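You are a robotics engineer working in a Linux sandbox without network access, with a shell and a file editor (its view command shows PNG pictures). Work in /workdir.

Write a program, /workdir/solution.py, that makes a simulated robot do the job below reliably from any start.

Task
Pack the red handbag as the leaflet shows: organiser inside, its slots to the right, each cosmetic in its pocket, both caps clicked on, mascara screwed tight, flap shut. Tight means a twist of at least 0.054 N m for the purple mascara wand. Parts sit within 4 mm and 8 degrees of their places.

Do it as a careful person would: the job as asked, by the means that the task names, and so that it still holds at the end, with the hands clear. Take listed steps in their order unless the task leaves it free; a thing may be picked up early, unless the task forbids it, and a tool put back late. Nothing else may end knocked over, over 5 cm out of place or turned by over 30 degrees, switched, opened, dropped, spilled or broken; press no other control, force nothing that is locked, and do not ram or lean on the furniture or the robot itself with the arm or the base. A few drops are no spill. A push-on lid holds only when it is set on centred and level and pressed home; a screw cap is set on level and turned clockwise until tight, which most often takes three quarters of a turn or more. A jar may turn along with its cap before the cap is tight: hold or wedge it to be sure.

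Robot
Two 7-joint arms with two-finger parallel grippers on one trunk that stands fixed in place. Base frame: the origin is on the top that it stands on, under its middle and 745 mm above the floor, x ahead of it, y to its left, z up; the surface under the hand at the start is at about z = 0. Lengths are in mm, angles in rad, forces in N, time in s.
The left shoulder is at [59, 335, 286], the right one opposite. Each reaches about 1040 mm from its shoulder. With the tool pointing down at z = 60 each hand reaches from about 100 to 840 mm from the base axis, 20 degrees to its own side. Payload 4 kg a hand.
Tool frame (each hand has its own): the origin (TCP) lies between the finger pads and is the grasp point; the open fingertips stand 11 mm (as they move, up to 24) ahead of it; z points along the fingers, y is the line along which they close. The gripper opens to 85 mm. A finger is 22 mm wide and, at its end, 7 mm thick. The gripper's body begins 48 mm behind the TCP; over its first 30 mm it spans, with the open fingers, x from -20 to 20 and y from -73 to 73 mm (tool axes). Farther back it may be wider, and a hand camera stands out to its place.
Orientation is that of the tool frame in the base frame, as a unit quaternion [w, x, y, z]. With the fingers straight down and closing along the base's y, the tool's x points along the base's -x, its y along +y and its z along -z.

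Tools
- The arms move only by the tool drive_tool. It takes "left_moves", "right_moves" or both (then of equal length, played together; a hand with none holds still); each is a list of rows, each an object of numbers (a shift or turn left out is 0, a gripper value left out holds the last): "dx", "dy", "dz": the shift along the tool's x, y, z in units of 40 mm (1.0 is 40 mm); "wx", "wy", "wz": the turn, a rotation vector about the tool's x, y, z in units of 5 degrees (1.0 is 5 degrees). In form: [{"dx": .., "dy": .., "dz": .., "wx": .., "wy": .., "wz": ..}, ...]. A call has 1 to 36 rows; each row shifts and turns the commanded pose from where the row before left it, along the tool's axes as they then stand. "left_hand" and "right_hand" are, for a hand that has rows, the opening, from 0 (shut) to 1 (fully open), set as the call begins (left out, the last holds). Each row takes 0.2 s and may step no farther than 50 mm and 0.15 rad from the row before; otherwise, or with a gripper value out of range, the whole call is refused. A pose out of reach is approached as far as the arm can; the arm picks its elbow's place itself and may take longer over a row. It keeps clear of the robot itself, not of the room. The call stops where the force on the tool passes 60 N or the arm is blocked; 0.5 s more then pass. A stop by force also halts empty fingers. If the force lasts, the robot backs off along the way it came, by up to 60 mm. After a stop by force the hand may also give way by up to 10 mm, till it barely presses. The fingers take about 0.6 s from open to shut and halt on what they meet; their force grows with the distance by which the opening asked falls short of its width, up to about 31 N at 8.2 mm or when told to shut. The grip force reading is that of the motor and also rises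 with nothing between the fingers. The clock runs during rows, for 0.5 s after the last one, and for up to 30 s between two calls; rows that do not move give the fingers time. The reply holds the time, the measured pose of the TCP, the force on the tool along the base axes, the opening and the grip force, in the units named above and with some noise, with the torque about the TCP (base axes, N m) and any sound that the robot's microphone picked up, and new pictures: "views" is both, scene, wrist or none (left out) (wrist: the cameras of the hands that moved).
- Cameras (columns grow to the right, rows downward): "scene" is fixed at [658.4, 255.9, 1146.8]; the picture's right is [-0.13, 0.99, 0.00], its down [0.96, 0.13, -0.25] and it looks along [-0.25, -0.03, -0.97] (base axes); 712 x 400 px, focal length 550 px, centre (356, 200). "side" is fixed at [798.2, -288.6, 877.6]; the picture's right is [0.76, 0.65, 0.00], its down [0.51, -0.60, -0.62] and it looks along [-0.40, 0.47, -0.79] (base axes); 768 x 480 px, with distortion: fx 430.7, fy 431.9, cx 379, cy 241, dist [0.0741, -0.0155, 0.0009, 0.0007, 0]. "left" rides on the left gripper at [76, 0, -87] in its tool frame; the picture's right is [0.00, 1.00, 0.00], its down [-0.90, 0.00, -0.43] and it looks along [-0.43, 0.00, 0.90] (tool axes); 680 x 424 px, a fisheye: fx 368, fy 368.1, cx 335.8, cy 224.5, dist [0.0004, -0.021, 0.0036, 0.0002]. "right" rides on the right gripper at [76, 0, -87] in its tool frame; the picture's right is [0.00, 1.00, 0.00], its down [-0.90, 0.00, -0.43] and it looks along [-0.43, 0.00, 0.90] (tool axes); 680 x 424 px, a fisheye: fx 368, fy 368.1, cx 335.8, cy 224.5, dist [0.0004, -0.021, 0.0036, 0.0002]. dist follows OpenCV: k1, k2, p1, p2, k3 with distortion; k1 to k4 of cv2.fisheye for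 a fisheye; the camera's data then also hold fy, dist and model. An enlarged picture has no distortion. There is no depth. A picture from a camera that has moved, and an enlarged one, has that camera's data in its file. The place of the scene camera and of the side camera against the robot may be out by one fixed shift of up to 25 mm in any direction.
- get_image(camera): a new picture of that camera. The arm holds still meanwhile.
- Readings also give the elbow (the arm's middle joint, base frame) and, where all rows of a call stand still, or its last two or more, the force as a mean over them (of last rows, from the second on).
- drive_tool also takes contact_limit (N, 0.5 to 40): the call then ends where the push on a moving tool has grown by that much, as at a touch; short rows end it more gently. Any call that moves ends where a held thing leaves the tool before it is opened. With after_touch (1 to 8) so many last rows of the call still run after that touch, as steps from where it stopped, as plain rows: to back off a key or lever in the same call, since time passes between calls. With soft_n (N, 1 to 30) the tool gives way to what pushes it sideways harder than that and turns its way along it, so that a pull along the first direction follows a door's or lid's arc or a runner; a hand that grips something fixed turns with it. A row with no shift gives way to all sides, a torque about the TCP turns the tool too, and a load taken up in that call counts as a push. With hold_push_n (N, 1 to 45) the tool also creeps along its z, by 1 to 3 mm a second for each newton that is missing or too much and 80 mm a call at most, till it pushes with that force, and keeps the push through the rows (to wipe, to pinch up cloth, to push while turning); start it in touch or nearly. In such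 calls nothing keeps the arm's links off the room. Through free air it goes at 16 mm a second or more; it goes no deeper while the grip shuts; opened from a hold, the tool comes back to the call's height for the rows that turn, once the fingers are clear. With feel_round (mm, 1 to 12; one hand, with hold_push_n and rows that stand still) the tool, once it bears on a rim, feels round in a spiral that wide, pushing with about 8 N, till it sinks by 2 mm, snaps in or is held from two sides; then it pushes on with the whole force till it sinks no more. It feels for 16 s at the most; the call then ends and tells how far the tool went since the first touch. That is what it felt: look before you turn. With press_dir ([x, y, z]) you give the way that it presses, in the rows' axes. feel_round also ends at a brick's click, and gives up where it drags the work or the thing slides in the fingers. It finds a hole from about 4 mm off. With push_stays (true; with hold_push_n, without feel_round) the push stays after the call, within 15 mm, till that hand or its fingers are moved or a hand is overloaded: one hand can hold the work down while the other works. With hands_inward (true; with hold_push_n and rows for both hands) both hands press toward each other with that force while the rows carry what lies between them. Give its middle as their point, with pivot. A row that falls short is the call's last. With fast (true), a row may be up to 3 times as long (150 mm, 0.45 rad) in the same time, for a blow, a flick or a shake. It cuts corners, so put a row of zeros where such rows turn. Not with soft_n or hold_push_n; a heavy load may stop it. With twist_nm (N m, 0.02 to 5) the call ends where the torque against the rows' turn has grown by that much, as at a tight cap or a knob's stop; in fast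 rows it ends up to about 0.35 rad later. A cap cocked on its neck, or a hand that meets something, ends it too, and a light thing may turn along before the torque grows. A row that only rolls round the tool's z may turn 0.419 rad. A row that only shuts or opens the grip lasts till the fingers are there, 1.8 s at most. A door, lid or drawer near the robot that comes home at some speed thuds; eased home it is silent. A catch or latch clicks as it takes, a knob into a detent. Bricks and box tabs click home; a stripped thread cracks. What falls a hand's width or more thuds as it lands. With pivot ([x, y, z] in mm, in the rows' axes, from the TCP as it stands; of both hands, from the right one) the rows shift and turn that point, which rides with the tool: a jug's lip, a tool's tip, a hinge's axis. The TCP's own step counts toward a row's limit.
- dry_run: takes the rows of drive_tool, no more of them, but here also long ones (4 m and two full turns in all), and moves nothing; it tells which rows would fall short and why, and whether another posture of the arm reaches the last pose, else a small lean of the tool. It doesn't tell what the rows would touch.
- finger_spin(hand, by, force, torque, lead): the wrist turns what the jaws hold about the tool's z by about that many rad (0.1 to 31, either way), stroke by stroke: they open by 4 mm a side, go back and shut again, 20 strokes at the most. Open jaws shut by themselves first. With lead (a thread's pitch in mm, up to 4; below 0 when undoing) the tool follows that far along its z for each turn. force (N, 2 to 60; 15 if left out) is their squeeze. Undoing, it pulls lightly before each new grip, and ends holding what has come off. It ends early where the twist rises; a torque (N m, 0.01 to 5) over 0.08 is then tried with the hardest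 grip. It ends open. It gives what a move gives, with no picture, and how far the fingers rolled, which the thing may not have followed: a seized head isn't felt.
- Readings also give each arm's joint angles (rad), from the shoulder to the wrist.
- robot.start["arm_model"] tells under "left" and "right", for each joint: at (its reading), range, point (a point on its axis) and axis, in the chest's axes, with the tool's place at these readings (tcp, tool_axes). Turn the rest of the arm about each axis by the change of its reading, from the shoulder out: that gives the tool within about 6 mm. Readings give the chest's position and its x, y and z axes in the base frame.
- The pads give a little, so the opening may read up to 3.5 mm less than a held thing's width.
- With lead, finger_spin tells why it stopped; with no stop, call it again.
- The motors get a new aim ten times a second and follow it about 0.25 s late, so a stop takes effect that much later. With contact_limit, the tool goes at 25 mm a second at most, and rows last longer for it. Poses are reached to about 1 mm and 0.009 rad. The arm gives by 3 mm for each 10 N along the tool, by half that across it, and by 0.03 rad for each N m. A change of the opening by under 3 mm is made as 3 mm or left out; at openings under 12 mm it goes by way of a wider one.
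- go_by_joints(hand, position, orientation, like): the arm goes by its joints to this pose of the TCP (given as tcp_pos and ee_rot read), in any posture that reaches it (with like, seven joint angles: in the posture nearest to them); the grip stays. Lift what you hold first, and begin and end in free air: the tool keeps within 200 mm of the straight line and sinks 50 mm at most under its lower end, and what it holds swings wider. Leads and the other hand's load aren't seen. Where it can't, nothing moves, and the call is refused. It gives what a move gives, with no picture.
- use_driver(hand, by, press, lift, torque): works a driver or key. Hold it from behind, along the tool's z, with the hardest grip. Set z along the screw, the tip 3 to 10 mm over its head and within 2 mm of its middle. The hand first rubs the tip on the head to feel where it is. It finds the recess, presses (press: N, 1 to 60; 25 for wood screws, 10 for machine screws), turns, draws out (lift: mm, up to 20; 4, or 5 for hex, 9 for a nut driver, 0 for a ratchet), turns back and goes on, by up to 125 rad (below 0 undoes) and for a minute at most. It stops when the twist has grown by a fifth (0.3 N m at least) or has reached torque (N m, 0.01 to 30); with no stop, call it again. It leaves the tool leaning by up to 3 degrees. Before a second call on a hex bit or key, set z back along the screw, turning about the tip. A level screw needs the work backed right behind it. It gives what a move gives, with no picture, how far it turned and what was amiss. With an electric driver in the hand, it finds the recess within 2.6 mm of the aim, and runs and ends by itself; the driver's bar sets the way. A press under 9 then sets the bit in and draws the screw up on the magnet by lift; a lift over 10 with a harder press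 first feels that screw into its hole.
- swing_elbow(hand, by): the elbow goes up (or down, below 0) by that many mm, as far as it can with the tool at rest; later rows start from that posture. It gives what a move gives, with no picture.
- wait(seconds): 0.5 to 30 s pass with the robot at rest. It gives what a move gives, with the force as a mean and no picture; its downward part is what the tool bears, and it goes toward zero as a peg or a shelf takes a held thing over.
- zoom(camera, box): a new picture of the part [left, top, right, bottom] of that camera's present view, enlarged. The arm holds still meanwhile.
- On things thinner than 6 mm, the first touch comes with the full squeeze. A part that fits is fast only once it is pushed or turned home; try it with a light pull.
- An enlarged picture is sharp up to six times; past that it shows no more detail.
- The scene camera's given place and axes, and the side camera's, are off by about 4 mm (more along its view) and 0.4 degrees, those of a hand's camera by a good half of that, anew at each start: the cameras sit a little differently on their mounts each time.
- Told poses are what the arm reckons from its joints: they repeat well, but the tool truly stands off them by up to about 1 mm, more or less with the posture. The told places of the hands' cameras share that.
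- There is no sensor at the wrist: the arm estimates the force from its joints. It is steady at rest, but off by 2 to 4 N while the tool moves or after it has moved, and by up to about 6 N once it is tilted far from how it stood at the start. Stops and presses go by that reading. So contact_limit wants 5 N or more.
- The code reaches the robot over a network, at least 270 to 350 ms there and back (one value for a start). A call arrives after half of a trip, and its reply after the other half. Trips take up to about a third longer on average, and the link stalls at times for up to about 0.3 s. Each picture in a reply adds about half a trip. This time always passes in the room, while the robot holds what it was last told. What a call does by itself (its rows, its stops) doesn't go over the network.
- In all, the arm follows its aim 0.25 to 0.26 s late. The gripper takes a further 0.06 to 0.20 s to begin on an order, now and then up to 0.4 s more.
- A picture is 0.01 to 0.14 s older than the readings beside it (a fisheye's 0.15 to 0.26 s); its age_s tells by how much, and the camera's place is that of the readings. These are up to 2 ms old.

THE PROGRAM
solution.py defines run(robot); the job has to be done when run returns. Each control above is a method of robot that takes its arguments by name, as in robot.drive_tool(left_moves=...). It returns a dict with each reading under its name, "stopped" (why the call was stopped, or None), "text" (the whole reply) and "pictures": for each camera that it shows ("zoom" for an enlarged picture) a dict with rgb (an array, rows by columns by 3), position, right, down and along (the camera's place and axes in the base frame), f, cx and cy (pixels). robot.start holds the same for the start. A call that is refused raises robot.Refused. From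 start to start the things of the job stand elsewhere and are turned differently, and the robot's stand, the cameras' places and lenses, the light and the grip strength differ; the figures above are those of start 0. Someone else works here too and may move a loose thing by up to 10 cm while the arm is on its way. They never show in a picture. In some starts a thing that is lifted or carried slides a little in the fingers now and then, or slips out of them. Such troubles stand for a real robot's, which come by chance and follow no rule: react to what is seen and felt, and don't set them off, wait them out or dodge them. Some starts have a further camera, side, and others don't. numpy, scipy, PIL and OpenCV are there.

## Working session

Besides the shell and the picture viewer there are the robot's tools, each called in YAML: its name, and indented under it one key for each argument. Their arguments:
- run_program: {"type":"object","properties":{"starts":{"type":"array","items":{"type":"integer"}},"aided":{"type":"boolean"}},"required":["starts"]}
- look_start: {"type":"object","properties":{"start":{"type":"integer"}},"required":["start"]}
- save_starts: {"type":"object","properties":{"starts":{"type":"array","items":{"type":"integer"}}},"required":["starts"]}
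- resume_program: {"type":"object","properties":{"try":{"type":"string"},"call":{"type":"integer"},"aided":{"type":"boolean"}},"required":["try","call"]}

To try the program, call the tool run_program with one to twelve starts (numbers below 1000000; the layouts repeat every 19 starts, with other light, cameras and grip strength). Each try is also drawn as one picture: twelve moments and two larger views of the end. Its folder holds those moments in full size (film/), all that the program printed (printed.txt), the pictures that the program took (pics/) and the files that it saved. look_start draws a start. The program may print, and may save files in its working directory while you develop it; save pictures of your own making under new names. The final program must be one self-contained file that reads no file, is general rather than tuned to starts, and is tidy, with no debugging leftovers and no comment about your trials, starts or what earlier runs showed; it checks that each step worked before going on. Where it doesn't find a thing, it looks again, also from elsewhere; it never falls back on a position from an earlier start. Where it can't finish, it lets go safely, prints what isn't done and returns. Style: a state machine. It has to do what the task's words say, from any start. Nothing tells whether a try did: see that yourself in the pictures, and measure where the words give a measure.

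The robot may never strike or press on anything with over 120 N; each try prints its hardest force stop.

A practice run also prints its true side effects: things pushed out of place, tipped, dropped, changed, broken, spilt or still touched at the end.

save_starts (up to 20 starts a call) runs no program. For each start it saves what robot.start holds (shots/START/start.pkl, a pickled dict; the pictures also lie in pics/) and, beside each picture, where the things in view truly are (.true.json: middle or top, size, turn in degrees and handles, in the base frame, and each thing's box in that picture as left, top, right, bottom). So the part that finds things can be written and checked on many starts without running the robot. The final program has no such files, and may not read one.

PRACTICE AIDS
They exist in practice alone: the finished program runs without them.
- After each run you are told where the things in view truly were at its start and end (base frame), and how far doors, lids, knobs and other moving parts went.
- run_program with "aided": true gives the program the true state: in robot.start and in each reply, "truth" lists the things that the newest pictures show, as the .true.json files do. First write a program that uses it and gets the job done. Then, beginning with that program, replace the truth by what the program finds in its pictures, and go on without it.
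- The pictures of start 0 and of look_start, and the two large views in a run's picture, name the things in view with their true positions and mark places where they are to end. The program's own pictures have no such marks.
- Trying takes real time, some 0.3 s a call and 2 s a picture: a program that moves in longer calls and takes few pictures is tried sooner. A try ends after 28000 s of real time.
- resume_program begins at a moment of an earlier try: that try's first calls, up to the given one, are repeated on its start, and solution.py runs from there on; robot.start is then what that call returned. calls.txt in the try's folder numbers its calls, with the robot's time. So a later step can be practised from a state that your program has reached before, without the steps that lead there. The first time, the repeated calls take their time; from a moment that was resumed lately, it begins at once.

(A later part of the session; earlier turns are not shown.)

```bash
cd /workdir; cat src/f_job.py | head -520
```

```text
# ---------------------------------------------------------------- the job

ORDER = (ORGANISER, PERFUME, MASCARA, LIPSTICK, PERFUME_CAP, LIPSTICK_CAP, WAND, COMPACT, CARTON, SERUM)
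# Points in the board's frame from over which the board and the table round it can be seen.
SWEEP = [(10, 260, 0), (70, -290, 0), (-170, -250, 0), (-190, -110, 0), (210, -60, 0), (-60, -470, 0), (210, 260, 0),
         (20, 30, 0), (-90, 400, 0), (-240, 130, 0)]
FOUND, TRIES = 0.55, 8
# Under this push the tube's foot holds against more than the twist that seats the wand.
SCREW_PUSH = 32.0


class State(Enum):
    (SURVEY, CALIBRATE, CHOOSE, FIND, GRASP, SET_DOWN, INSERT, PRESS, SCREW, CHECK, CENTRE, SHUT, LATCH, RECOVER, LEAVE,
     END) = range(16)


class Job:
    """The state machine: each state has a method of its name, which gives the next state or raises Trouble."""

    def __init__(self, robot):
        self.robot = robot
        self.world = World([Arm(robot, side).shoulder for side in PARKS])
        self.places = self.world.places
        self.hands = [Hand(robot, side, self.world) for side in PARKS]
        self.planner = Planner(self.world, self.hands)
        self.hand, self.thing, self.plan = self.hands[0], ORGANISER, None
        self.views, self.sure, self.packed = [], set(), []
        self.calibrated = self.clicked = self.closed = False
        self.failed, self.troubles = None, 0

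    def run(self):
        state = State.SURVEY
        while state is not State.END:
            try:
                state = getattr(self, state.name.lower())()
            except Trouble as trouble:
                print(f"{state.name.lower()}: {trouble}")
                if state is not State.RECOVER:
                    self.failed = state
                self.troubles += 1
                state = State.RECOVER if self.troubles < TRIES else State.LEAVE
        undone = [thing.name for thing in ORDER if thing not in self.packed] + ["flap"] * (not self.closed)
        print(f"Not done: {', '.join(undone)}." if undone else "The handbag is packed and shut.")

    # ------------------------------------------------------------ places

    def seat(self, thing):
        """Where the thing belongs."""
        if thing is ORGANISER:
            return self.places[BAG].shifted(BAG_FLOOR * UP)
        if thing in POCKETS:
            return self.places[ORGANISER] @ Place([0.0, POCKETS[thing], POCKET_FLOOR])
        body, height = SEATS[thing]
        return self.seat(body).shifted(height * UP)

    @staticmethod
    def entry(thing):
        """How far over its seat the thing first meets what it goes into or onto."""
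        if thing in SEATS:
            return SEATS[thing][0].length - SEATS[thing][1]
        return RIM - BAG_FLOOR if thing is ORGANISER else DECK - POCKET_FLOOR

    def place_organiser(self, place):
        self.places[ORGANISER] = place
        self.places.update({thing: self.seat(thing) for thing in self.packed if thing is not ORGANISER})

    def outline(self, thing):
        return self.places[thing].out(thing.corners)

    # ------------------------------------------------------------ looking

    def use(self, hand):
        if hand is not self.hand:
            self.hand.park()
            self.hand = hand
        return hand

    def regard(self, point, eyes, psi=None, hands=None):
        """Bring a hand's camera to one of the eyes to see the point; gives that hand, or None."""
        for hand in hands or sorted(self.hands, key=lambda hand: hand is not self.hand):
            for eye in eyes:
                pose = hand.vantage(eye, point, hand.radial(point) + hand.twist(hand.pose) if psi is None else psi)
                if pose:
                    self.use(hand).travel(pose, None if hand.thing else WIDE)
                    return hand
        return None

    def overlook(self, point, psi=None, hands=None, height=440.0):
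        """A picture from high over the point, in a list that is empty where no hand gets there."""
        asides = [0.0] + [length * heading(k * QUARTER) for length in (70.0, 150.0) for k in range(4)]
        eyes = [at_height(point, z) + aside for aside in asides for z in (height, height + 60.0)]
        hand = self.regard(at_height(point, 30.0), eyes, psi, hands)
        return [hand.look()] if hand else []

    def sight_bag(self, guesses):
        """Find the bag from over each of these places in turn."""
        self.places.pop(BAG, None)
        for guess in guesses:
            if not self.calibrated:
                self.hands.sort(key=lambda hand: apart(hand.shoulder, guess.origin))
                for hand in self.hands:
                    hand.front = heading(guess.yaw)
            views = self.overlook(guess.out([15, 40, 0]), guess.yaw, self.hands[:1], 480.0)
            place, score = self.world.search(views, BAG)
            if score > FOUND:
                self.places[BAG] = place
                return views
        raise Trouble("the handbag is not to be seen")

    def hunt(self, missing, views, points, likely=()):
        """Search the views for the missing things, and look from over these points until all are found."""
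        newest = len(views)
        for point in [None] + points:
            if point is not None:
                more = self.overlook(point)
                views, newest = views + more, len(more)
            results = {}
            while missing and newest:
                results.update({thing: self.world.search(views, thing, likely, newest) for thing in missing if thing not in results})
                best = max(results, key=lambda thing: results[thing][1])
                if results[best][1] < FOUND:
                    break
                self.places[best] = results[best][0]
                missing.remove(best)
                results = {thing: result for thing, result in results.items() if thing.colour != best.colour}
            if not missing:
                break

    def inspect(self, thing, likely):
        """Make sure of a loose thing's place and posture from two sides."""
        place = self.places[thing]
        middle, views = place.out(thing.middle), []
        axis = bearing(place.axis) if lying(place) else self.hand.radial(middle) + QUARTER
        for side in (axis, axis + np.pi):
            eyes = [middle + distance * (np.sin(slope) * heading(side + aside) + np.cos(slope) * UP)
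                    for slope in (0.6, 0.35) for aside in (0.0, -0.45, 0.45, -0.9, 0.9) for distance in (290.0, 400.0)]
            eyes = [eye for eye in eyes if self.world.visible(eye, place.out(thing.corners), [thing]).mean() > 0.7]
            hand = self.regard(middle, eyes)
            if hand:
                views.append(hand.zoom(middle + (thing.radius + 35.0) * np.r_[np.eye(3), -np.eye(3)]))
        place, score = self.world.search(views, thing, likely)
        if views and score < FOUND:
            del self.places[thing]
            raise Trouble(f"the {thing.name} is not where it seemed to be")
        if views:
            self.places[thing] = self.world.oriented(views, thing, self.world.refit(views, thing, place)[0])

    def confirm(self, view, thing, least_share=0.2):
        """Refine the thing's place from a close picture."""
        place, share = self.world.refit([view], thing, self.places[thing], (6.0, 3.0, 1.5, 0.7))
        if share < least_share or self.world.borne_out([view], thing, place) < 0.45:
            raise Trouble(f"the {thing.name} is no longer where it was")
        if thing is ORGANISER:
            self.place_organiser(place)
        self.places[thing] = place

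    # ------------------------------------------------------------ states that look

    def survey(self):
        """Find the bag, the board and every thing, first where the board has a place for it."""
        guesses = []
        for hand in self.hands:
            hand.park()
        for name in {"scene", "side"} & set(self.robot.start["pictures"]):
            picture = self.hand.ask("get_image", camera=name)["pictures"][name]
            guesses.append(self.world.search([View(picture, Camera(picture))], BAG))
        guesses = [place for place, score in sorted(guesses, key=lambda guess: -guess[1]) if score > 0.3]
        self.views = self.sight_bag(guesses + [Place([380.0, y, 0.0]) for y in (300.0, 0.0, -300.0)])
        board = self.places[BOARD] = self.places[BAG] @ Place([-10.0, 0.0, 0.0])
        for point in board.out(SWEEP[:2]):
            self.views += self.overlook(point, board.yaw)
        board = self.places[BOARD] = self.world.refit(self.views, BOARD, board, (8.0, 4.0, 2.0, 1.0))[0]
        self.places.update({thing: board @ Place(rest) for thing, rest in RESTS.items()} | {LEAFLET: board})
        self.sure = {thing for thing in ORDER[1:] if self.world.borne_out(self.views, thing, self.places[thing]) > 0.45}
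        missing = [thing for thing in ORDER if thing not in self.sure]
        for thing in missing:
            self.places.pop(thing, None)
        self.hunt(missing, self.views, list(board.out(SWEEP[2:])))
        return State.CALIBRATE if ORGANISER in self.places else State.FIND

    def calibrate(self):
        """Learn how the working hand's camera sits on its mount, from three sides of the organiser."""
        hand, place, views = self.use(self.hands[0]), self.places[ORGANISER], []
        for twist in (1.3, 0.0, -1.3):
            psi = hand.radial(place.origin) + twist
            hand.travel(hand.cleared(Place.hand(place.origin + 208.0 * UP - 40.0 * heading(psi), psi), WIDE), WIDE)
            views.append(hand.zoom(place.out(ORGANISER.corners), margin=25))
            if self.world.borne_out(views[-1:], ORGANISER, place, 15.0) < 0.6:
                raise Trouble("the organiser is no longer where it was")
        place = self.world.search(views[1:2], ORGANISER, [place])[0]
        place, share = self.world.refit(views, ORGANISER, place, (6.0, 4.0, 2.0, 1.0, 0.6), [3.0] * 3 + [0.006] * 3)
        if share < 0.6:
            hand.camera.mount[:] = 0.0
            raise Trouble("the pictures of the organiser do not agree")
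        self.places[ORGANISER], self.calibrated = place, True
        views = [view for view in self.views if view.camera is hand.camera]
        for thing in (BAG, BOARD):
            self.places[thing] = self.world.refit(views, thing, self.places[thing], (5.0, 2.5, 1.2))[0]
        self.places.update({thing: self.places[BOARD] @ Place(RESTS[thing]) for thing in self.sure | {STAND}})
        self.sure.add(ORGANISER)
        return State.CHOOSE

    def choose(self):
        self.failed, self.troubles, self.planner.failures = None, 0, []
        self.thing = next((thing for thing in ORDER if thing not in self.packed), None)
        if self.thing is None:
            return State.SHUT
        return State.GRASP if self.thing in self.sure else State.FIND

    def find(self):
        """Find the thing anew: near where it was, then all over the table."""
        thing, board = self.thing, self.places[BOARD]
        likely = [board @ Place(RESTS[thing])] if thing in RESTS else []
        likely += [self.seat(thing)] * (self.failed is not None)
        if self.failed is not None or thing not in self.places:
            last = self.places.pop(thing, self.hand.pose).origin
            points = sorted(board.out(SWEEP), key=lambda point: apart(point, last))
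            homes = [place.origin for place in likely if apart(place.origin, last) > 100.0]
            self.hunt([thing], [], [last] + homes + points, likely)
        if thing not in self.places:
            raise Trouble(f"the {thing.name} is not to be seen")
        if not self.calibrated:
            return State.CALIBRATE
        seat, place = self.seat(thing), self.places[thing]
        if upright(place) and np.linalg.norm(place.origin - seat.origin) < (12.0 if thing is ORGANISER else 5.0):
            return self.after_insertion()
        self.inspect(thing, likely)
        self.sure.add(thing)
        return State.GRASP

    def check(self):
        """See that the thing sits in its place, or feel for its top where the picture leaves a doubt."""
        thing, hand = self.thing, self.use(self.hands[0])
        seat = self.seat(thing)
        self.places[thing] = seat
        if thing is not ORGANISER:
            hand.travel(hand.cleared(Place.hand(at_height(seat.origin, 215.0), seat.yaw + thing.holds[0][1]), WIDE), WIDE)
            view = hand.zoom(self.outline(ORGANISER), self.outline(thing))
            self.confirm(view, ORGANISER)
            self.places[thing] = seat = self.seat(thing)
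            if self.world.borne_out([view], thing, seat, 1.5) < 0.45:
                hand.grip(0.0)
                self.touch_top(thing, 2.0)
                hand.withdraw()
            self.packed.append(thing)
        return State.CENTRE if thing in (ORGANISER, WAND, SERUM) else State.CHOOSE

    # ------------------------------------------------------------ states that handle

    def grasp(self):
        thing = self.thing
        place = self.places[thing]
        if isinstance(thing, Slab) and upright(place) and np.cos(place.yaw - self.places[BAG].yaw) < 0:
            place = self.places[thing] = Place.level(place.origin, place.yaw + np.pi)
        plan = self.plan = self.planner.plan(thing, place)
        if plan is None:
            raise Trouble(f"no hand can get at the {thing.name}")
        hand = self.use(plan.hand)
        hand.travel(plan.pose.backed(Planner.HOVER), plan.opening)
        view = hand.zoom(self.outline(thing), margin=25)
        self.confirm(view, thing)
        correction = self.places[thing] @ place.inverse()
        pose = correction @ plan.pose
        hand.move(pose.backed(30.0), step=20.0)
        if hand.feel(pose) > 2.5:
            raise Trouble(f"the fingers met something on their way to the {thing.name}")
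        hand.take(thing, plan.width)
        hand.move(*[correction @ pose for pose in plan.way_out], step=20.0)
        return State.INSERT if plan.direct else State.SET_DOWN

    def set_down(self):
        """Leave the thing on a free part of the board, from where it can be taken up better."""
        thing, hand, landing = self.thing, self.hand, self.plan.landing
        hand.travel(landing.shifted(35.0 * UP) @ hand.hold.inverse())
        hand.check_hold(hand.zoom(self.outline(thing), margin=40))
        hand.move(landing.shifted(12.0 * UP) @ hand.hold.inverse(), step=15.0)
        hand.feel(landing.shifted(-4.0 * UP) @ hand.hold.inverse(), 2.0)
        hand.release(12.0)
        self.places[thing] = landing
        hand.go(hand.pose.backed(60.0), step=20.0)
        return State.GRASP

    def over(self, target, height):
        """The hand's pose that has its load this high over the target."""
        hand, goal = self.hand, target.shifted(height * UP)
        if isinstance(hand.thing, Turned):
            turn = target.yaw + hand.thing.holds[0][1] - (goal @ hand.hold.inverse()).psi
            goal = Place(goal.origin, about_z(turn) @ goal.axes)
        return goal @ hand.hold.inverse()

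    def line_up(self):
        """Bring the load down to just over its place, with an eye on both; gives that place."""
        thing, hand, entry = self.thing, self.hand, self.entry(self.thing)
        if thing is ORGANISER:
            hand.travel(hand.cleared(self.over(self.seat(thing) @ Place([-60.0, 0.0, 0.0]), 147.0), hand.opening))
            view = hand.zoom(self.outline(thing), self.places[BAG].out(BAG.rim[0]))
            hand.check_hold(view)
            self.confirm(view, BAG)
            hand.move(hand.pose.shifted(self.places[BAG].axes @ [60.0, 0.0, 0.0]))
            return self.seat(thing)
        hand.travel(self.over(self.seat(thing), CRUISE - self.seat(thing).origin[2]))
        view = hand.zoom(self.outline(thing), self.outline(ORGANISER))
        hand.check_hold(view)
        self.confirm(view, ORGANISER)
        hand.move(self.over(self.seat(thing), entry + 20.0), step=20.0)
        target = self.seat(thing)
        view = hand.zoom(self.outline(thing), target.out(np.array([[-35, -45, 25], [35, 45, 25], [35, -45, 25], [-35, 45, 25]])))
        hand.check_hold(view)
        place, share = self.world.refit([view], ORGANISER, self.places[ORGANISER], (2.0, 1.0, 0.6))
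        if share > 0.4:
            self.place_organiser(place)
        return self.seat(thing)

    def insert(self):
        """Lower the organiser into the bag, a part into its pocket, or a cap or the wand onto its body."""
        thing, hand, entry = self.thing, self.hand, self.entry(self.thing)
        target = self.line_up()
        for gap in (10.0, 3.0):
            hand.move(self.over(target, entry + gap), step=10.0)
        goal = self.over(target, -3.0)
        lowest = (100.0 if thing is COMPACT else 94.0) + tip_reach(hand.width)
        goal = goal.raised_to(max(goal.origin[2], lowest))
        deep_enough = max(goal.origin[2] + 3.0, self.over(target, entry - 10.0 if thing in POCKETS else 10.0).origin[2])
        hand.feel(goal, 3.0)
        if hand.pose.origin[2] > deep_enough and thing is not ORGANISER:
            hand.drive([np.zeros(6)] * 3, hold_push_n=8.0, feel_round=3.0)
            hand.ease()
        if hand.pose.origin[2] > deep_enough:
            raise Trouble(f"the {thing.name} does not go in")
        hand.release(20.0 if thing is ORGANISER else 4.5)
        self.places[thing] = target
        hand.move(hand.pose.raised_to(CRUISE + 25.0), step=20.0)
        return self.after_insertion()

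    def after_insertion(self):
        return State.SCREW if self.thing is WAND else State.PRESS if self.thing in SEATS else State.CHECK

    def tips_at(self, thing, height, opening=0.0):
        """The hand as it is turned, upright, with its fingertips this high over the top of the seated thing."""
        return Place.hand(self.seat(thing).out((thing.length + height + tip_reach(opening)) * UP), self.hand.pose.psi)

    def proud(self, thing):
        """How far the shut fingertips are over where the top of the seated thing should be."""
        return self.hand.pose.origin[2] - self.tips_at(thing, 0.0).origin[2]

    def touch_top(self, thing, most=7.0):
        """Set the shut fingertips on the thing's top, which may stand proud by this much."""
        self.hand.move(self.tips_at(thing, 9.0), step=15.0, opening=0.0)
        self.hand.feel(self.tips_at(thing, -3.0), 2.0)
        if not -1.9 < self.proud(thing) < most:
            raise Trouble(f"the top of the {thing.name} is not felt where it should be")

    def press(self):
        """Press a cap home with the fingertips until it clicks."""
        thing, hand = self.thing, self.use(self.hands[0])
        seat = self.seat(thing)
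        hand.travel(Place.hand(at_height(seat.origin, CRUISE + 25.0), seat.yaw + thing.holds[0][1]))
        hand.grip(0.0)
        self.touch_top(thing)
        for force in (18.0, 30.0):
            if not hand.heard("snap", "click"):
                hand.bear(force)
        home = hand.heard("snap", "click") or self.proud(thing) < 0.5
        hand.withdraw()
        if not home:
            raise Trouble(f"the {thing.name} has not clicked on")
        return State.CHECK

    def screw(self):
        """Run the wand down between the pads, then tighten it under a push that keeps the tube from turning."""
        hand = self.use(self.hands[0])
        seat = self.seat(WAND)
        hand.travel(Place.hand(at_height(seat.origin, CRUISE + 25.0), seat.yaw + WAND.holds[0][1]), 24.0)
        for _ in range(5):
            stroke = hand.rewind()
            for height in (-7.0, -9.0):
                hand.move(self.tips_at(WAND, height, 16.0), step=15.0)
            if abs(hand.grip(0.0) - WAND.holds[0][2]) > 3.5:
                raise Trouble("the wand is not between the fingers")
            hand.bear(8.0)
            hand.roll(stroke, hold_push_n=8.0)
            hand.ease()
            hand.grip(24.0)
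            hand.move(self.tips_at(WAND, -6.0, 16.0), step=10.0)
        hand.move(self.tips_at(WAND, 14.0), step=15.0)
        hand.grip(0.0)
        for _ in range(5):
            stroke = hand.rewind()
            self.touch_top(WAND)
            hand.bear(SCREW_PUSH)
            before = self.proud(WAND)
            hand.roll(stroke, hold_push_n=SCREW_PUSH)
            tight = before - self.proud(WAND) < 0.6 and self.proud(WAND) < 1.0
            hand.ease()
            hand.move(self.tips_at(WAND, 14.0), step=15.0)
            if tight:
                return State.CHECK
        raise Trouble("the wand does not come tight")

    def centre(self):
        """Measure the organiser against the bag, and shift it by its tab until it sits in the middle."""
        hand = self.use(self.hands[0])
        for _ in range(4):
            bag = self.places[BAG]
            hand.travel(hand.cleared(Place.hand(bag.out([-35.0, 0.0, 250.0]), bag.yaw, 0.25), WIDE), WIDE)
            view = hand.zoom(bag.out(BAG.rim[0]), self.outline(ORGANISER))
            self.confirm(view, BAG)
            self.confirm(view, ORGANISER, 0.3)
            place, seat = self.places[ORGANISER], self.seat(ORGANISER)
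            if np.linalg.norm((place.out(ORGANISER.corners) - seat.out(ORGANISER.corners)), axis=1).max() < 2.0:
                self.packed += [ORGANISER] * (ORGANISER not in self.packed)
                return State.CHOOSE
            tab = Place.hand([0.0, 0.0, ORGANISER.length - 8.0 + tip_reach(10.0)], 0.0)
            hand.travel((place @ tab).backed(25.0), 17.0)
            if hand.feel(place @ tab, 3.0) > 2.0 or abs(hand.grip(0.0) - 9.0) > 3.5:
                raise Trouble("the organiser's tab is not between the fingers")
            hand.move(seat @ place.inverse() @ hand.pose, step=1.0)
            hand.grip(15.0)
            self.place_organiser(seat)
        raise Trouble("the organiser does not stay in the middle of the bag")

    @staticmethod
    def flap_path(aside):
        """The hand's poses, in the bag's frame, that lever the flap up by its lip and tip it over its hinge."""
        path = []
        for angle in np.radians(np.arange(176, 73, -2)):
            along, down = FLAP_LONG + 11.0 * abs(np.cos(angle)), np.interp(np.degrees(angle), [55, 90, 172], [62, 44, 26])
            path.append(Place.hand(HINGE + rotvec([0, -angle, 0]) @ [along, aside, -down], 0.0).backed(tip_reach(50.0)))
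        return [path[0].backed(90.0), path[0].backed(55.0)] + path

    def shut(self):
        ways = [(hand, self.flap_path(aside)) for hand in self.hands for aside in (0.0, -70.0, 70.0)]
        ways = [(hand, path) for hand, path in ways if hand.reaches(*[self.places[BAG] @ pose for pose in path[::9] + path[2:3]])
                and self.world.room(hand_shape(50).skin, [self.places[BAG] @ pose for pose in path[:3]], [BAG]) > 12.0]
        if not ways:
            raise Trouble("no hand can get behind the flap")
        hand, path = ways[self.troubles // 2 % len(ways)]
        self.use(hand).travel(self.places[BAG] @ path[0], 50.0)
        path = [self.places[BAG] @ pose for pose in path]
        hand.move(path[1])
        if hand.feel(path[2], 5.0) > 3.0:
            raise Trouble("the fingers met something behind the flap")
        hand.follow(path[3:], rest=8)
        self.clicked = hand.heard("click")
        hand.go(hand.aloft(hand.pose))
        return State.LATCH

    def latch(self):
        """See that the flap is down; unless its catch was heard to take, press it and feel that it is home."""
        views = self.overlook(self.places[BAG].origin, self.places[BAG].yaw)
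        bag = self.places.pop(BAG)
        down = self.world.borne_out(views, SHUT_BAG, bag, 10.0) > max(0.6, self.world.borne_out(views, BAG, bag, 10.0))
        self.places[BAG] = bag
        if not down:
            raise Trouble("the flap is not down")
        if not self.clicked:
            top = bag @ Place.hand([25.0, 0.0, HINGE[2] + 2.5 + tip_reach(0.0)], 0.0)
            self.hand.travel(top.backed(45.0), 0.0)
            self.hand.feel(top.backed(-3.0), 3.0)
            self.hand.bear(15.0)
            home = self.hand.heard("click") or abs(self.hand.pose.origin[2] - top.origin[2]) < 2.0
            self.hand.withdraw()
            if not home:
                raise Trouble("the flap has not caught")
        self.closed = True
        return State.LEAVE

    # ------------------------------------------------------------ ways out

    def recover(self):
        """Get clear, look at the bag again, and go back to the state that fits what is now held and known."""
        hand = self.hand
        hand.withdraw()
        if self.failed is State.SURVEY:
            return State.SURVEY
        if self.failed is State.SHUT:
            return State.LATCH
        if self.failed is State.GRASP and self.plan:
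            self.planner.failures.append(self.plan)
        if self.failed in (State.INSERT, State.PRESS, State.SCREW, State.CHECK, State.CENTRE, State.LATCH):
            bag = self.places[BAG]
            try:
                views = self.sight_bag([bag, self.places[BOARD]])
            finally:
                self.places.setdefault(BAG, bag)
            if ORGANISER in self.packed:
                guess = self.places[BAG] @ bag.inverse() @ self.places[ORGANISER]
                self.place_organiser(guess)
                self.place_organiser(self.world.refit(views, ORGANISER, guess, (8.0, 4.0, 2.0, 1.0))[0])
        if hand.thing:
            return State.INSERT if self.plan.direct else State.SET_DOWN
        if self.failed is State.LATCH:
            return State.SHUT
        return State.CENTRE if self.failed is State.CENTRE and self.thing in self.packed else State.FIND

    def carry_aside(self):
        hand = self.hand
        for spot in self.planner.spots(hand.thing)[:1] if hand.thing else ():
            landing = self.world.resting(hand.thing, self.places[hand.thing].axes, spot, BOARD_TOP)
            hand.travel(landing.shifted(20.0 * UP) @ hand.hold.inverse())

    def leave(self):
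        """Put down what is still held, and take the hand away, as far as each can be done."""
        for step in (self.hand.withdraw, self.carry_aside, self.hand.put_down, self.hand.withdraw, self.hand.park):
            try:
                step()
            except Trouble as trouble:
                print(f"leave: {trouble}")
        return State.END


def run(robot):
    Job(robot).run()
```

```bash
cd /workdir; cat src/e_hands.py
```

```text
# ---------------------------------------------------------------- hands

PARKS = {"left": Place.hand([285, 600, 400], 0.8), "right": Place.hand([300, -420, 380], -0.3)}
CRUISE, BERTH, WIDE, TOUCH = 150.0, 25.0, 85.0, 6.0


class Hand(Arm):
    """An arm with its camera and its load, which keeps clear of what is known to be on the table."""

    def __init__(self, robot, side, world):
        super().__init__(robot, side)
        picture = robot.start["pictures"][side]
        self.world, self.camera = world, Camera(picture)
        self.lens = self.pose.inverse() @ Place(picture["position"], np.transpose([picture[k] for k in CAMERA_AXES]))
        self.thing, self.hold, self.width, self.parked = None, None, 0.0, False

    def call(self, name, **arguments):
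        super().call(name, **arguments)
        if self.thing:
            self.world.places[self.thing] = self.pose @ self.hold
            if self.opening < self.width - 3.0:
                thing, self.thing = self.thing, None
                raise Trouble(f"the {thing.name} slipped out of the fingers")

    def view(self, picture):
        return View(picture, self.camera, [(hand_shape(round(self.opening), False), self.pose)])

    def look(self):
        view = self.view(self.ask("get_image", camera=self.side)["pictures"][self.side])
        self.world.balance(view)
        return view

    def zoom(self, *groups, margin=14):
        """An enlarged picture of these groups of points."""
        lens = self.pose @ self.lens
        whole = View({**self.camera.picture, "position": lens.origin, **dict(zip(CAMERA_AXES, lens.axes.T))}, self.camera)
        pixels = whole.project(np.concatenate(groups))
        low, high = np.maximum(pixels.min(0) - margin, 0), np.minimum(pixels.max(0) + margin, [whole.width, whole.height])
        if (high - low).min() < 2 * margin:
            return self.look()
        return self.view(self.ask("zoom", camera=self.side, box=[*low.tolist(), *high.tolist()])["pictures"]["zoom"])

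    def bulk(self, opening):
        """Points on the hand and its load, in the tool's frame."""
        points = hand_shape(round(opening)).skin
        return np.concatenate([points, self.hold.out(self.thing.skin)]) if self.thing else points

    def room(self, points, *poses):
        return self.world.room(points, poses, [self.thing])

    def cleared(self, pose, opening):
        """The pose, raised until the hand is well clear of everything."""
        while self.room(self.bulk(opening), pose) < 12.0 and pose.origin[2] < 450:
            pose = pose.shifted(15.0 * UP)
        return pose

    def can_visit(self, pose):
        return self.reaches(pose, pose.raised_to(max(pose.origin[2], CRUISE + 45.0)))

    def vantage(self, eye, point, psi):
        """A pose, turned to about psi, that has the camera at eye and the point in the clear part of its picture."""
        for turn in sorted(np.radians(np.arange(-180, 180, 15)), key=abs):
            for lean in (0.3, 0.0, 0.55):
                pose = Place.hand(eye, psi + turn, lean).nudged(np.r_[-self.lens.origin, 0, 0, 0])
                x, y, z = (pose @ self.lens).within(point)
                if abs(x) < 0.7 * z and -0.42 * z < y < 0.15 * z and self.may_reach(pose):
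                    if self.room(self.bulk(WIDE), pose, pose.shifted(40 * UP)) > 20.0 and self.can_visit(pose):
                        return pose
        return None

    def move(self, *goals, **options):
        if not self.go(*goals, **options):
            raise Trouble(f"the {self.side} hand was held up on its way")

    def aloft(self, pose):
        """The pose, raised as far into the free air as the arm may take it."""
        higher = [pose.raised_to(z) for z in (360.0, 330.0, 300.0, 270.0) if z > pose.origin[2]]
        return next(filter(self.reaches, higher), pose)

    def route(self, goal, points):
        """The corners of the lowest way across to over the goal that is clear for these points on the hand."""
        best = (np.inf, None)
        for floor in np.arange(CRUISE + 15.0, 350.0, 30.0):
            ends = [pose.shifted(max(0.0, floor - pose.out(points)[:, 2].min()) * UP) for pose in (self.pose, goal)]
            corners = [pose.shifted(max(0.0, floor - pose.out(points)[:, 2].min()) * UP) for pose in self.swing(*ends)]
            corners = ends[:1] + corners + ends[1:]
            swept = np.concatenate([pose.out(points) for pose in ends[:1] + between(corners, 15.0)])
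            crowding = sum(BERTH - room for room in self.world.clearances(swept, [self.thing, self.world.trunk], BERTH))
            best = min(best, (crowding + floor / 100, corners), key=lambda entry: entry[0])
            if crowding < 0.5:
                break
        return best[1]

    def travel(self, goal, opening=None):
        """Go up, across and down to the goal; across by the joints if rows can't do it."""
        first, *corners = self.route(goal, np.concatenate([self.bulk(width) for width in (self.opening, opening) if width is not None]))
        if self.off(first) > 3.0:
            self.move(first)
        self.parked, way = False, between([self.pose] + corners)
        strained = self.prepare(way)[1]
        if strained or not self.follow(way, opening=opening):
            if not strained and self.reading["stopped"]:
                raise Trouble(f"the {self.side} hand was stopped on its way")
            self.go(self.aloft(self.pose))
            self.jump(self.aloft(corners[-1]))
            self.move(corners[-1], opening=opening)
        self.raise_elbow(150.0)
        if self.off(goal) > 3.0:
            self.move(goal)

    def withdraw(self):
        """Let go of what isn't carried, and get out and up from wherever the hand is."""
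        if self.lift > TOUCH:
            self.ease()
        if not self.thing and self.read("gripper_force") > 5.0 and self.opening > 2.0:
            self.grip(self.opening + 6.0)
        lowest = self.pose.out(self.bulk(self.opening))[:, 2].min()
        if lowest < CRUISE:
            out = self.pose if self.thing else self.pose.backed(40.0)
            self.go(out, out.raised_to(max(out.origin[2], self.pose.origin[2] + CRUISE - lowest)), step=25.0)

    def park(self):
        if not self.parked:
            self.travel(PARKS[self.side])
            self.raise_elbow()
            self.parked = True

    def feel(self, goal, step=4.0):
        """Move to the goal, but stop at a touch; tell how far short of it the hand ended."""
        self.go(goal, step=step, contact_limit=TOUCH)
        return float(np.linalg.norm(self.pose.origin - goal.origin))

    def take(self, thing, width):
        """Shut the jaws on the thing."""
        if not width - 4.5 < self.grip(0.0) < width + 2.5:
            self.grip(width + 10.0)
            raise Trouble(f"the {thing.name} is not between the fingers")
        self.thing, self.width = thing, self.opening
        self.hold = self.pose.inverse() @ self.world.places[thing]

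    def release(self, spare):
        self.thing = None
        self.grip(self.width + spare)

    def put_down(self):
        """Lower the load, if there is one, until it touches, and let go."""
        if self.thing:
            self.feel(self.pose.shifted(-(self.pose.out(self.bulk(self.opening))[:, 2].min() + 4.0) * UP), 3.0)
            self.release(12.0)

    def check_hold(self, view):
        """Find where the load now sits between the pads; a slide or a tilt has to fit clearly better than none."""
        thing, pads, held = self.thing, self.pose.backed(7.0 - tip_reach(self.width)), self.pose @ self.hold
        patches, best = self.world.patches([view], thing, held), (0.3, held)
        for slide, tilt in ((0, 0), (4, 0), (9, 0), (15, 0), (0, -0.1), (0, 0.1), (0, -0.28), (0, 0.28)):
            guess = pads.nudged([0, 0, slide, 0, tilt, 0]) @ pads.inverse() @ held
            spread = [0.5 if slide else 1.2, 1.2, 3.0 if slide else 0.4, 0.01, 0.08 if tilt else 0.012, 0.01]
            place, share = self.world.fit([view], thing, guess, pads, spread, (3.0, 1.5, 1.0, 0.6))
            score = (share + self.world.agreement(patches, place, 0.0)) / 2 - 0.08 * bool(slide) - 0.14 * bool(tilt)
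            best = max(best, (score, place), key=lambda entry: entry[0])
        self.hold, self.world.places[thing] = self.pose.inverse() @ best[1], best[1]

    def roll(self, angle, **options):
        rows = int(np.ceil(abs(angle) / 0.33))
        return self.drive([[0, 0, 0, 0, 0, angle / rows]] * rows + [np.zeros(6)], **options)

    def rewind(self):
        """Roll anticlockwise to near the wrist's stop; gives the stroke that is then free."""
        self.roll(self.sign * self.read("joint angles")[6] - 2.3)
        return 4.6

    def bear(self, force):
        """Push along the fingers with this force."""
        self.drive([np.zeros(6)] * 6, hold_push_n=force)

    def ease(self):
        """Take the push off."""
        self.drive([[0, 0, -0.32 * max(self.lift, 0.0) - 1.0, 0, 0, 0], np.zeros(6), np.zeros(6)])


# ---------------------------------------------------------------- grasps

class Grasp:
    """A way to hold a thing: the hand's pose, the width between the pads and how awkward it is."""

    def __init__(self, pose, width, cost, direct=False):
        self.pose, self.width, self.cost, self.direct = pose, width, cost, direct
        self.hand = self.opening = self.way_out = self.landing = None

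    def resembles(self, other, hand):
        return hand is self.hand and (self.pose.axes * other.pose.axes).sum(0).min() > np.cos(0.2)


def standing_grasps(thing, place, psi):
    """From above or at a lean; psi is the turn that the hand will have when it packs the thing."""
    round_ = isinstance(thing, Turned)
    for number, (point, turn, width) in enumerate(thing.holds):
        tips = place.out(thing.middle) + about_z(place.yaw) @ (np.array(point, float) - thing.middle)
        for extra in np.radians(np.arange(-180, 180, 15)) if round_ else (0.0, np.pi):
            for lean in np.radians([0, -9, 9, -18, 18, -30, 30, -45, 45]):
                pose = Place.hand(tips, (psi if round_ else place.yaw + turn) + extra, lean).backed(tip_reach(width))
                direct = upright(place) and number == 0 and lean == 0 and (round_ or extra == 0)
                yield Grasp(pose, width, 0.1 * abs(extra) + (0.0 if direct else 2.0 + 0.3 * number + abs(lean)), direct)


def lying_grasps(thing, place):
    """Across its body, leaning toward its head so that it can be stood up; or, for a plain tube, by its ends."""
    body, round_, axis = thing.body, isinstance(thing, Turned), bearing(place.axis)
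    floor = place.out(thing.middle)[2] - thing.half[0] if round_ else place.out(thing.corners)[:, 2].min()
    width = 2 * body.half[0 if round_ or abs(place.axes[2, 0]) < 0.5 else 1]
    tips = place.out(max(11.0, body.place.origin[2] - 5.0) * UP)
    for side, sign in ((0.0, -1.0), (np.pi, 1.0)):
        for lean in np.radians([45, 36, 54, 28, 15, 0]):
            for tilt in np.radians([0, -10, 10, -20, 20] if round_ else [0]):
                pose = Place(tips, rotvec(tilt * place.axis) @ Place.hand(tips, axis + side, sign * lean).axes)
                pose = pose.backed(tip_reach(width))
                low = min(pose.out(hand_shape(round(w), False).skin)[:, 2].min() for w in (width, width + 8))
                deeper = min(4.0, (low - floor - 2.0) / -pose.axis[2])
                if deeper > -1.5:
                    yield Grasp(pose.backed(-deeper), width, 2.0 + abs(lean - np.pi / 4) + 2 * abs(tilt),
                                thing is WAND and lean > 0.7 and tilt == 0)
    if round_ and len(thing.sections) == 1:
        for side in (-QUARTER, QUARTER):
            for aside in (0.0, -3.5, 3.5, -7.0, 7.0):
                tips = at_height(place.out(thing.middle), floor + 3.0) + aside * heading(axis + side)
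                yield Grasp(Place.hand(tips, axis + side).backed(tip_reach(thing.length)), thing.length, 2.5 + 0.05 * abs(aside))


class Planner:
    """Chooses how a thing is taken up and, where it can't be packed from that grasp, where it is set down first."""

    HOVER = 70.0

    def __init__(self, world, hands):
        self.world, self.hands, self.failures = world, hands, []

    def plan(self, thing, place, limit=np.inf):
        """The least awkward grasp that works, or None."""
        psi = self.world.places[BAG].yaw + thing.holds[0][1]
        grasps = lying_grasps(thing, place) if lying(place) else standing_grasps(thing, place, psi)
        options = [(grasp, hand) for grasp in grasps for hand in self.hands]
        costs = [grasp.cost + (hand is not self.hands[0]) * (1.0 + 2.0 * grasp.direct)
                 + 0.7 * sum(other.resembles(grasp, hand) for other in self.failures) for grasp, hand in options]
        best = None
        for number in np.argsort(costs):
            if costs[number] >= limit:
                break
            grasp, hand = options[number]
            grasp = Grasp(grasp.pose, grasp.width, costs[number], grasp.direct and hand is self.hands[0])
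            if self.work_out(grasp, hand, thing, place, limit):
                best, limit = grasp, grasp.cost
        return best

    def work_out(self, grasp, hand, thing, place, limit):
        """Fill in the grasp's details and tell whether it can be done at less than this cost."""
        pose, hover = grasp.pose, grasp.pose.backed(self.HOVER)
        if not hand.may_reach(pose):
            return False
        way_in = [pose.backed(8.0), hover, hover.shifted(170.0 * UP)]
        rooms = {}
        for spare in (14.0, 8.0):
            opening = min(WIDE, grasp.width + spare)
            skin = hand_shape(round(opening)).skin
            if self.world.room(skin, [pose], [thing]) > 1.0:
                rooms[opening] = min(self.world.room(skin, way_in, [thing], 8.0), spare / 2 + 1.0)
        if not rooms:
            return False
        grasp.hand, grasp.opening = hand, max(rooms, key=rooms.get)
        grasp.cost += 0.03 * (8.0 - rooms[grasp.opening]) ** 2 + 0.5 * max(0.0, abs(hand.twist(pose)) - 2.0)
        if rooms[grasp.opening] < 1.5 or grasp.cost >= limit:
            return False
        hold = pose.inverse() @ place
        grasp.way_out = self.way_out(thing, grasp, hold)
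        if grasp.way_out is None or not (hand.reaches(pose, grasp.way_out[-1]) and hand.can_visit(hover)):
            return False
        grasp.cost += 0.5 * (len(grasp.way_out) > 1)
        if not grasp.direct:
            grasp.landing = self.landing(hand, thing, hold, grasp.width, [np.eye(3)])
            if grasp.landing is None and not upright(place) and grasp.cost + 2.5 < limit:
                grasp.cost += 2.5
                turns = [0.0] if lying(place) else [-QUARTER, QUARTER]
                tilts = [rotvec(turn * pose.axes[:, 1]) @ place.axes for turn in turns]
                grasp.landing = self.landing(hand, thing, hold, grasp.width, tilts)
        return (grasp.direct or grasp.landing is not None) and grasp.cost < limit

    def way_out(self, thing, grasp, hold):
        """Poses that lead straight up with the load, or first sideways from under what overhangs it."""
        hand, load = hand_shape(round(grasp.width)).skin, hold.out(thing.skin)
        rise = CRUISE - grasp.pose.out(np.concatenate([hand, load]))[:, 2].min()
        slides = [length * heading(a * np.pi / 4) for length in (50.0, 110.0) for a in range(8)]
        for slide in [None] + slides:
            low = [] if slide is None else [grasp.pose.shifted(5.0 * UP + share * slide) for share in (0.0, 0.3, 1.0)]
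            high = [([grasp.pose] + low)[-1].shifted(up * UP) for up in (15.0, rise)]
            if (self.world.room(hand, low + high, [thing], 2.0) > 1.5 and self.world.room(load, low[1:], [thing], 2.0) > 0.5
                    and self.world.room(load, high, [thing, BOARD, STAND], 2.0) > 1.5):
                return low[::2] + high[-1:]
        return None

    def spots(self, thing):
        """A few points on the board with much room round them."""
        board = self.world.places[BOARD]
        holes, found = board.out(list(RESTS.values())), []
        points = board.out(np.mgrid[-120:121:20, -340:341:20, BOARD_TOP:BOARD_TOP + 1].reshape(3, -1).T)
        rooms = [min(*self.world.clearances(p + np.outer([10, 60, 120, 190], UP), [thing, BOARD], 90.0),
                     self.world.inside_board(p) + 20.0, np.linalg.norm((holes - p)[:, :2], axis=1).min() + 10.0)
                 - 0.02 * apart(p, self.world.places[thing].origin) for p in points]
        for number in np.argsort(rooms)[::-1]:
            if len(found) < 4 and rooms[number] > 30.0 and all(apart(points[number], p) > 70.0 for p in found):
                found.append(points[number])
        return found

    def landing(self, hand, thing, hold, width, tilts):
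        """A place on the board, with one of these tilts, where the hand can leave the thing nearer to being packed."""
        skin, yaw = hand_shape(round(min(WIDE, width + 14.0))).skin, self.world.places[BAG].yaw
        if (hold.axis[2] > 0.0 or thing is WAND) and any(tilt[2, 2] > 0.9 for tilt in tilts):
            return None
        for spot in self.spots(thing):
            places = [self.world.resting(thing, about_z(yaw + turn) @ tilt, spot, BOARD_TOP)
                      for tilt in tilts for turn in np.radians(np.arange(0, 360, 20))]
            for place in sorted(places, key=lambda p: abs(hand.twist(p @ hold.inverse()))):
                pose = place @ hold.inverse()
                around = [pose.shifted(150.0 * UP), pose.shifted(12.0 * UP), pose.backed(30.0), pose.backed(60.0)]
                if (hand.may_reach(pose) and self.world.room(skin, [pose], [thing]) > 1.0
                        and self.world.room(skin, around, [thing], 10.0) > 9.0
                        and self.world.room(thing.skin, [place.shifted(up * UP) for up in (15, 110)], [thing], 12.0) > 10.0
                        and hand.reaches(pose, around[0], around[-1]) and self.plan(thing, place, 1.0 if upright(place) else 4.0)):
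                    return place
        return None
```

```bash
cd /workdir; cat src/d_world.py
```

```text
# ---------------------------------------------------------------- what is known of the table

FLAT, ON_SIDE = rotvec([QUARTER, 0, 0]), rotvec([0, QUARTER, 0])


def upright(place):
    return bool(place.axis[2] > 0.9)


def lying(place):
    return bool(abs(place.axis[2]) < 0.5)


def postures(thing):
    """The axes that the thing can have when it rests on a level top."""
    turns = [about_z(angle) for angle in np.radians(np.arange(0, 360, 20))]
    if isinstance(thing, Turned):
        return [np.eye(3)] + [turn @ FLAT for turn in turns]
    if isinstance(thing, Slab):
        return [turn @ tilt for tilt in (np.eye(3), FLAT, ON_SIDE) for turn in turns[:9]]
    return turns


class Patch:
    """The part of a view round a point, as a grid of rays, against which places of a thing are tried."""

    def __init__(self, world, view, thing, centre, radius):
        self.thing, self.eye = thing, view.eye
        sight = unit(centre - self.eye)
        across = unit(np.cross(sight, view.told_axes[1]))
        steps = np.linspace(-radius, radius, int(np.clip(radius, 44, 64)))
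        points = centre + (steps[:, None, None] * across + steps[None, :, None] * np.cross(sight, across)).reshape(-1, 3)
        pixels = view.project(points)
        self.rays, self.cell = unit(points - self.eye), (steps[1] - steps[0]) ** 2
        self.colours = sorted({solid.colour for solid in thing.solids} & {thing.colour, "red"})
        self.depth, theirs = world.depth(self.eye, self.rays, [thing], view.screens)
        shown = view.shows(pixels, 1) & (sight @ view.told_axes[2] > 0.3)
        self.depth[~shown] = 0.0
        self.seen = np.array([view.coloured(colour, pixels) & shown for colour in self.colours])
        self.unexplained = self.seen & np.array([(theirs != colour) & (theirs != "robot") for colour in self.colours])
        self.blobs = cv2.connectedComponents(self.unexplained.any(0).reshape(len(steps), -1).astype(np.uint8))[1].ravel()

    def compare(self, place):
        """The rays that should show the thing's colours if it were there, and those that do in the blobs that it meets."""
        entries = self.thing.entries(place.within(self.eye), self.rays @ place.axes)
        front = entries.min(0) < self.depth
        tints = np.array([str(solid.colour) for solid in self.thing.solids])[entries.argmin(0)]
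        met = np.isin(self.blobs, self.blobs[front]) if self.blobs[front].any() else True
        return np.array([front & (tints == colour) for colour in self.colours]), self.seen & front | self.unexplained & met

    def overlap(self, place):
        """The areas, in square mm, where picture and model agree and where either has the colours."""
        expected, seen = self.compare(place)
        return np.array([(expected & seen).sum(), (expected | seen).sum() * expected.any()]) * self.cell

    def aligned(self, place, limit):
        """The place, shifted on the level by at most limit so that its colour is centred on what is seen."""
        expected, seen = (rays[self.colours.index(self.thing.colour)] for rays in self.compare(place))
        if not expected.any() or not seen.any():
            return place
        here, there = self.rays[expected].mean(0), self.rays[seen].mean(0)
        shift = (place.out(self.thing.middle)[2] - self.eye[2]) * (there / there[2] - here / here[2])
        return place.shifted(shift * min(1.0, limit / (np.linalg.norm(shift) + 1e-9)))


class World:
    """The places of the things that have been found."""

    def __init__(self, shoulders):
        posts = [disc(55.0, 0.0, 70.0, "robot"), disc(35.0, 0.0, 900.0, "robot")]
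        for x, y, z in shoulders:
            posts += [disc(54.0, 0.0, z, "robot", (x, y)), disc(68.0, z - 70.0, z + 400.0, "robot", (x, y))]
        self.trunk = Thing("robot", None, posts)
        self.places = {self.trunk: Place(np.zeros(3))}

    def others(self, without):
        return [(thing, place) for thing, place in self.places.items() if thing not in without]

    def inside_board(self, p):
        """How far the point lies within the board's edge."""
        return float((BOARD.half - np.abs(self.places[BOARD].within(p)[:2])).min()) if BOARD in self.places else -100.0

    def in_bag(self, p):
        return BAG in self.places and bool(BAG.inside.distance(at_height(self.places[BAG].within(p), RIM)) < 0)

    def supports(self, thing, p, slack):
        """The heights of the tops that the thing may rest on within slack of this point."""
        if isinstance(thing, Bag):
            return [0.0]
        inside = self.inside_board(p)
        heights = [BOARD_TOP] * int(inside > -slack) + [0.0] * int(inside < slack)
        if self.in_bag(p):
            lined = thing is not ORGANISER and ORGANISER in self.places and self.in_bag(self.places[ORGANISER].origin)
            heights.append(BAG_FLOOR + DECK * lined)
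        return heights

    @staticmethod
    def resting(thing, axes, p, height):
        """The place of the thing with these axes, on a top of this height, with its middle over p."""
        low = 0.0 if isinstance(thing, Bag) else (thing.corners @ axes.T)[:, 2].min()
        return Place(at_height(p - axes @ thing.middle, height - low), axes)

    def clearances(self, points, without, enough):
        """The least distance of the points from each thing, if that is less than enough."""
        for thing, place in self.others(without):
            q = place.within(points)
            near = (np.abs(q - thing.middle) < np.abs(thing.corners - thing.middle).max(0) + max(enough, 0.0)).all(1)
            yield float(thing.distance(q[near]).min(initial=enough)) if near.any() else enough

    def room(self, points, corners, without=(), enough=30.0):
        """The least of these, the table counted in, for points that ride along straight lines through the corners."""
        for pose in [*corners[:1], *between(corners, 14.0)]:
            moved = pose.out(points)
            enough = min(moved[:, 2].min(), *self.clearances(moved, without, enough))
            if enough < 0.0:
                break
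        return enough

    def depth(self, eye, rays, without=(), screens=()):
        """How far along each ray the nearest thing is, and its colour."""
        nearest, colours = np.full(len(rays), np.inf), np.full(len(rays), None)
        for thing, place in [*self.others(without), *screens]:
            line = place.out(thing.middle) - eye
            near = np.flatnonzero(line @ line - (rays @ line) ** 2 < thing.radius**2)
            if len(near):
                entries = thing.entries(place.within(eye), rays[near] @ place.axes)
                closer = entries.min(0) < nearest[near]
                nearest[near[closer]] = entries.min(0)[closer]
                colours[near[closer]] = np.array([solid.colour for solid in thing.solids], object)[entries.argmin(0)[closer]]
        return nearest, colours

    def visible(self, eye, points, without=(), screens=()):
        return self.depth(eye, unit(points - eye), without, screens)[0] > np.linalg.norm(points - eye, axis=1) - 1.5

    def balance(self, view):
        """Learn the camera's grey from the board, once that is in view."""
        if BOARD in self.places and not view.camera.balanced:
            points = self.places[BOARD].out(np.mgrid[-150:151:10, -370:371:10, BOARD_TOP:BOARD_TOP + 1].reshape(3, -1).T)
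            pixels = view.project(points)
            keep = view.shows(pixels) & self.visible(view.eye, points, (), view.screens)
            if keep.sum() > 100:
                view.camera.grey = np.median(view.sample(view.rgb, pixels[keep, None])[:, 0], 0)
                view.camera.balanced = True

    def outline(self, thing, place, view, hide):
        """The thing's contour in the base frame; with hide, less what it or anything else hides."""
        groups, eye = [], place.within(view.eye)
        for points, tangents, outward, colour, visible in thing.outline(eye):
            if hide and visible.any():
                beside = points + 0.8 * outward
                own = thing.entries(eye, unit(beside - eye)).min(0) > np.linalg.norm(beside - eye, axis=1) - 1.5
                both_sides = place.out(np.concatenate([beside, points - 2.0 * outward]))
                visible = visible & own & self.visible(view.eye, both_sides, [thing], view.screens).reshape(2, -1).all(0)
            groups.append((place.out(points), tangents @ place.axes.T, outward @ place.axes.T, colour, visible))
        return groups

    def fit(self, views, thing, guess, frame, spread, reaches=(4.0, 2.0, 1.0, 0.6), mount_spread=None):
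        """Refine a place by the edges; spread is how far it may shift along and turn about the frame's axes.

        Gives the place and the share of its outline that was found.
        """
        free, inner = np.flatnonzero(spread), frame.inverse() @ guess

        def moved(values):
            change = np.zeros(6)
            change[free] = values
            return frame.nudged(change) @ inner

        values, share = fit_edges(views, lambda v, view, hide: self.outline(thing, moved(v), view, hide),
                                  np.zeros(len(free)), np.array(spread, float)[free], reaches, mount_spread)
        return moved(values), share

    def refit(self, views, thing, guess, reaches=(4.0, 2.0, 1.0, 0.6), mount_spread=None):
        """The same for a thing that rests on a level top."""
        turn = 0.0 if isinstance(thing, Turned) and not lying(guess) else reaches[0] / thing.radius
        spread = [reaches[0], reaches[0], 0, 0, 0, turn]
        return self.fit(views, thing, guess, Place(guess.out(thing.middle)), spread, reaches, mount_spread)

    def hollowness(self, view, thing, place):
        """By what share the middle of the end that faces the camera is darker than its rim, and which end that is."""
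        end = thing.length * (place.within(view.eye)[2] > thing.middle[2])
        bore, outer = thing.hollow[1], thing.half[0]
        rim, middle = (np.concatenate([ring([0, 0, end], radius, 24)[0] for radius in radii])
                       for radii in ([(bore + outer) / 2], [0.25 * bore, 0.5 * bore, 0.7 * bore]))
        levels = []
        for points in (place.out(rim), place.out(middle)):
            pixels = view.project(points)
            keep = view.shows(pixels) & self.visible(view.eye, points, [thing], view.screens)
            if keep.mean() < 0.4:
                return None, end
            levels.append(np.median(view.sample(view.rgb, pixels[keep, None]).sum(-1)))
        return 1.0 - levels[1] / levels[0], end

    def evidence(self, view, thing, place):
        """How many points of the thing's outline are found in the view, less a part of those that are not."""
        place, share = self.refit([view], thing, place)
        groups = self.outline(thing, place, view, True)
        return (share - 0.3) * sum((visible & view.shows(view.project(points))).sum() for points, *_, visible in groups)

    def oriented(self, views, thing, place):
        """The place of a round thing, turned end for end if its opening or its neck is seen at the other end."""
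        if not (thing.hollow or isinstance(thing, Turned) and lying(place)):
            return place
        other, vote = place @ Place(2 * thing.body.place.origin, rotvec([0, np.pi, 0])), 0.0
        if not self.fits_in(thing, other):
            return place
        for view in views:
            if thing.hollow:
                darker, end = self.hollowness(view, thing, self.refit([view], thing, place)[0])
                vote += 0.0 if darker is None else (darker - 0.15) * (1 if end == thing.hollow[0] else -1)
            else:
                vote += self.evidence(view, thing, place) - self.evidence(view, thing, other)
        return other if vote < 0 else place

    def fits_in(self, thing, place):
        """Whether the thing can be there without reaching far into the board or the bag."""
        return all(other.distance(self.places[other].within(place.out(thing.skin))).min() > -5.0
                   for other in (BOARD, BAG) if other in self.places and thing is not BAG)

    def patches(self, views, thing, place, margin=22.0):
        return [Patch(self, view, thing, place.out(thing.middle), thing.radius + margin) for view in views]

    @staticmethod
    def agreement(patches, place, slack=3.0):
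        """How well the colours bear this place out, from 0 to 1; each view may be off by slack."""
        shared, either = sum(patch.overlap(patch.aligned(place, slack)) for patch in patches)
        return shared / max(either, 1.0) * min(1.0, shared / 120.0)

    def borne_out(self, views, thing, place, slack=3.0):
        return self.agreement(self.patches(views, thing, place), place, slack)

    def blobs(self, view, thing):
        """The points, at the height of the thing's middle, of patches of its colour that nothing known explains."""
        mask = cv2.morphologyEx(view.coloured(thing.colour).astype(np.uint8), cv2.MORPH_CLOSE, np.ones((3, 3)))
        count, labels, stats, _ = cv2.connectedComponentsWithStats(mask)
        found = []
        for k in np.flatnonzero(stats[1:, 4] >= 12) + 1:
            pixels = np.argwhere(labels == k)[::1 + stats[k, 4] // 400, ::-1].astype(float)
            theirs = self.depth(view.eye, view.rays(pixels), [thing], view.screens)[1]
            new = (theirs != thing.colour) & (theirs != "robot") & ((theirs != "red") | (thing.colour not in ("pink", "black")))
            if new.mean() > 0.3:
                point = view.on_level(pixels[new].mean(0), thing.middle[2])
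                area = stats[k, 4] * new.mean() * (np.linalg.norm(point - view.eye) / view.focal[0]) ** 2
                if 0.04 < area / thing.radius**2 < 8.0 and 50 < np.linalg.norm(point[:2]) < 950 and point[0] > -50:
                    found.append((area, point))
        return [point for _, point in sorted(found, key=lambda blob: -blob[0])[:4]]

    def candidates(self, view, thing, point):
        """The likeliest places of the thing for the blob at this point."""
        patch, trials = Patch(self, view, thing, point, thing.radius + 30.0), []

        def trial(axes, p, height):
            place = self.resting(thing, axes, p, height)
            for _ in range(2):
                place = patch.aligned(place, 60.0)
            return self.agreement([patch], place, 0.0), height, place

        for height in self.supports(thing, point, 40.0):
            found = sorted((trial(axes, point, height) for axes in postures(thing)), key=lambda t: -t[0] - 0.2 * upright(t[2]))
            trials += [entry for entry in found[:3] if entry[0] > 0.25]
        for best in trials:
            for angle in (0.12, 0.06, 0.03) * (lying(best[2]) or not isinstance(thing, Turned)):
                _, height, place = best
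                turned = [trial(about_z(a) @ place.axes, place.out(thing.middle), height) for a in (-angle, angle)]
                best = max([best] + turned, key=lambda t: t[0])
            if best[1] in self.supports(thing, best[2].out(thing.middle), 4.0) and self.fits_in(thing, best[2]):
                yield best[2]

    def search(self, views, thing, likely=(), newest=2):
        """The place that best explains the views, and how well it does.

        The likely places are tried, and all that fit a patch of the thing's colour in the newest views.
        """
        best = (None, 0.0)
        for view in views[-newest:]:
            guesses = [(place, 0.0) for point in self.blobs(view, thing) for place in self.candidates(view, thing, point)]
            for place, bonus in guesses + [(place, 0.08) for place in likely]:
                place, share = self.refit([view], thing, place, (4.0 + thing.radius / 30, 2.5, 1.2))
                remote = max(0.0, -self.inside_board(place.origin) - 150.0) / 800.0
                score = 0.75 * self.borne_out(views, thing, place) + 0.25 * share + bonus - remote
                best = max(best, (place, score), key=lambda entry: entry[1])
        return best
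```

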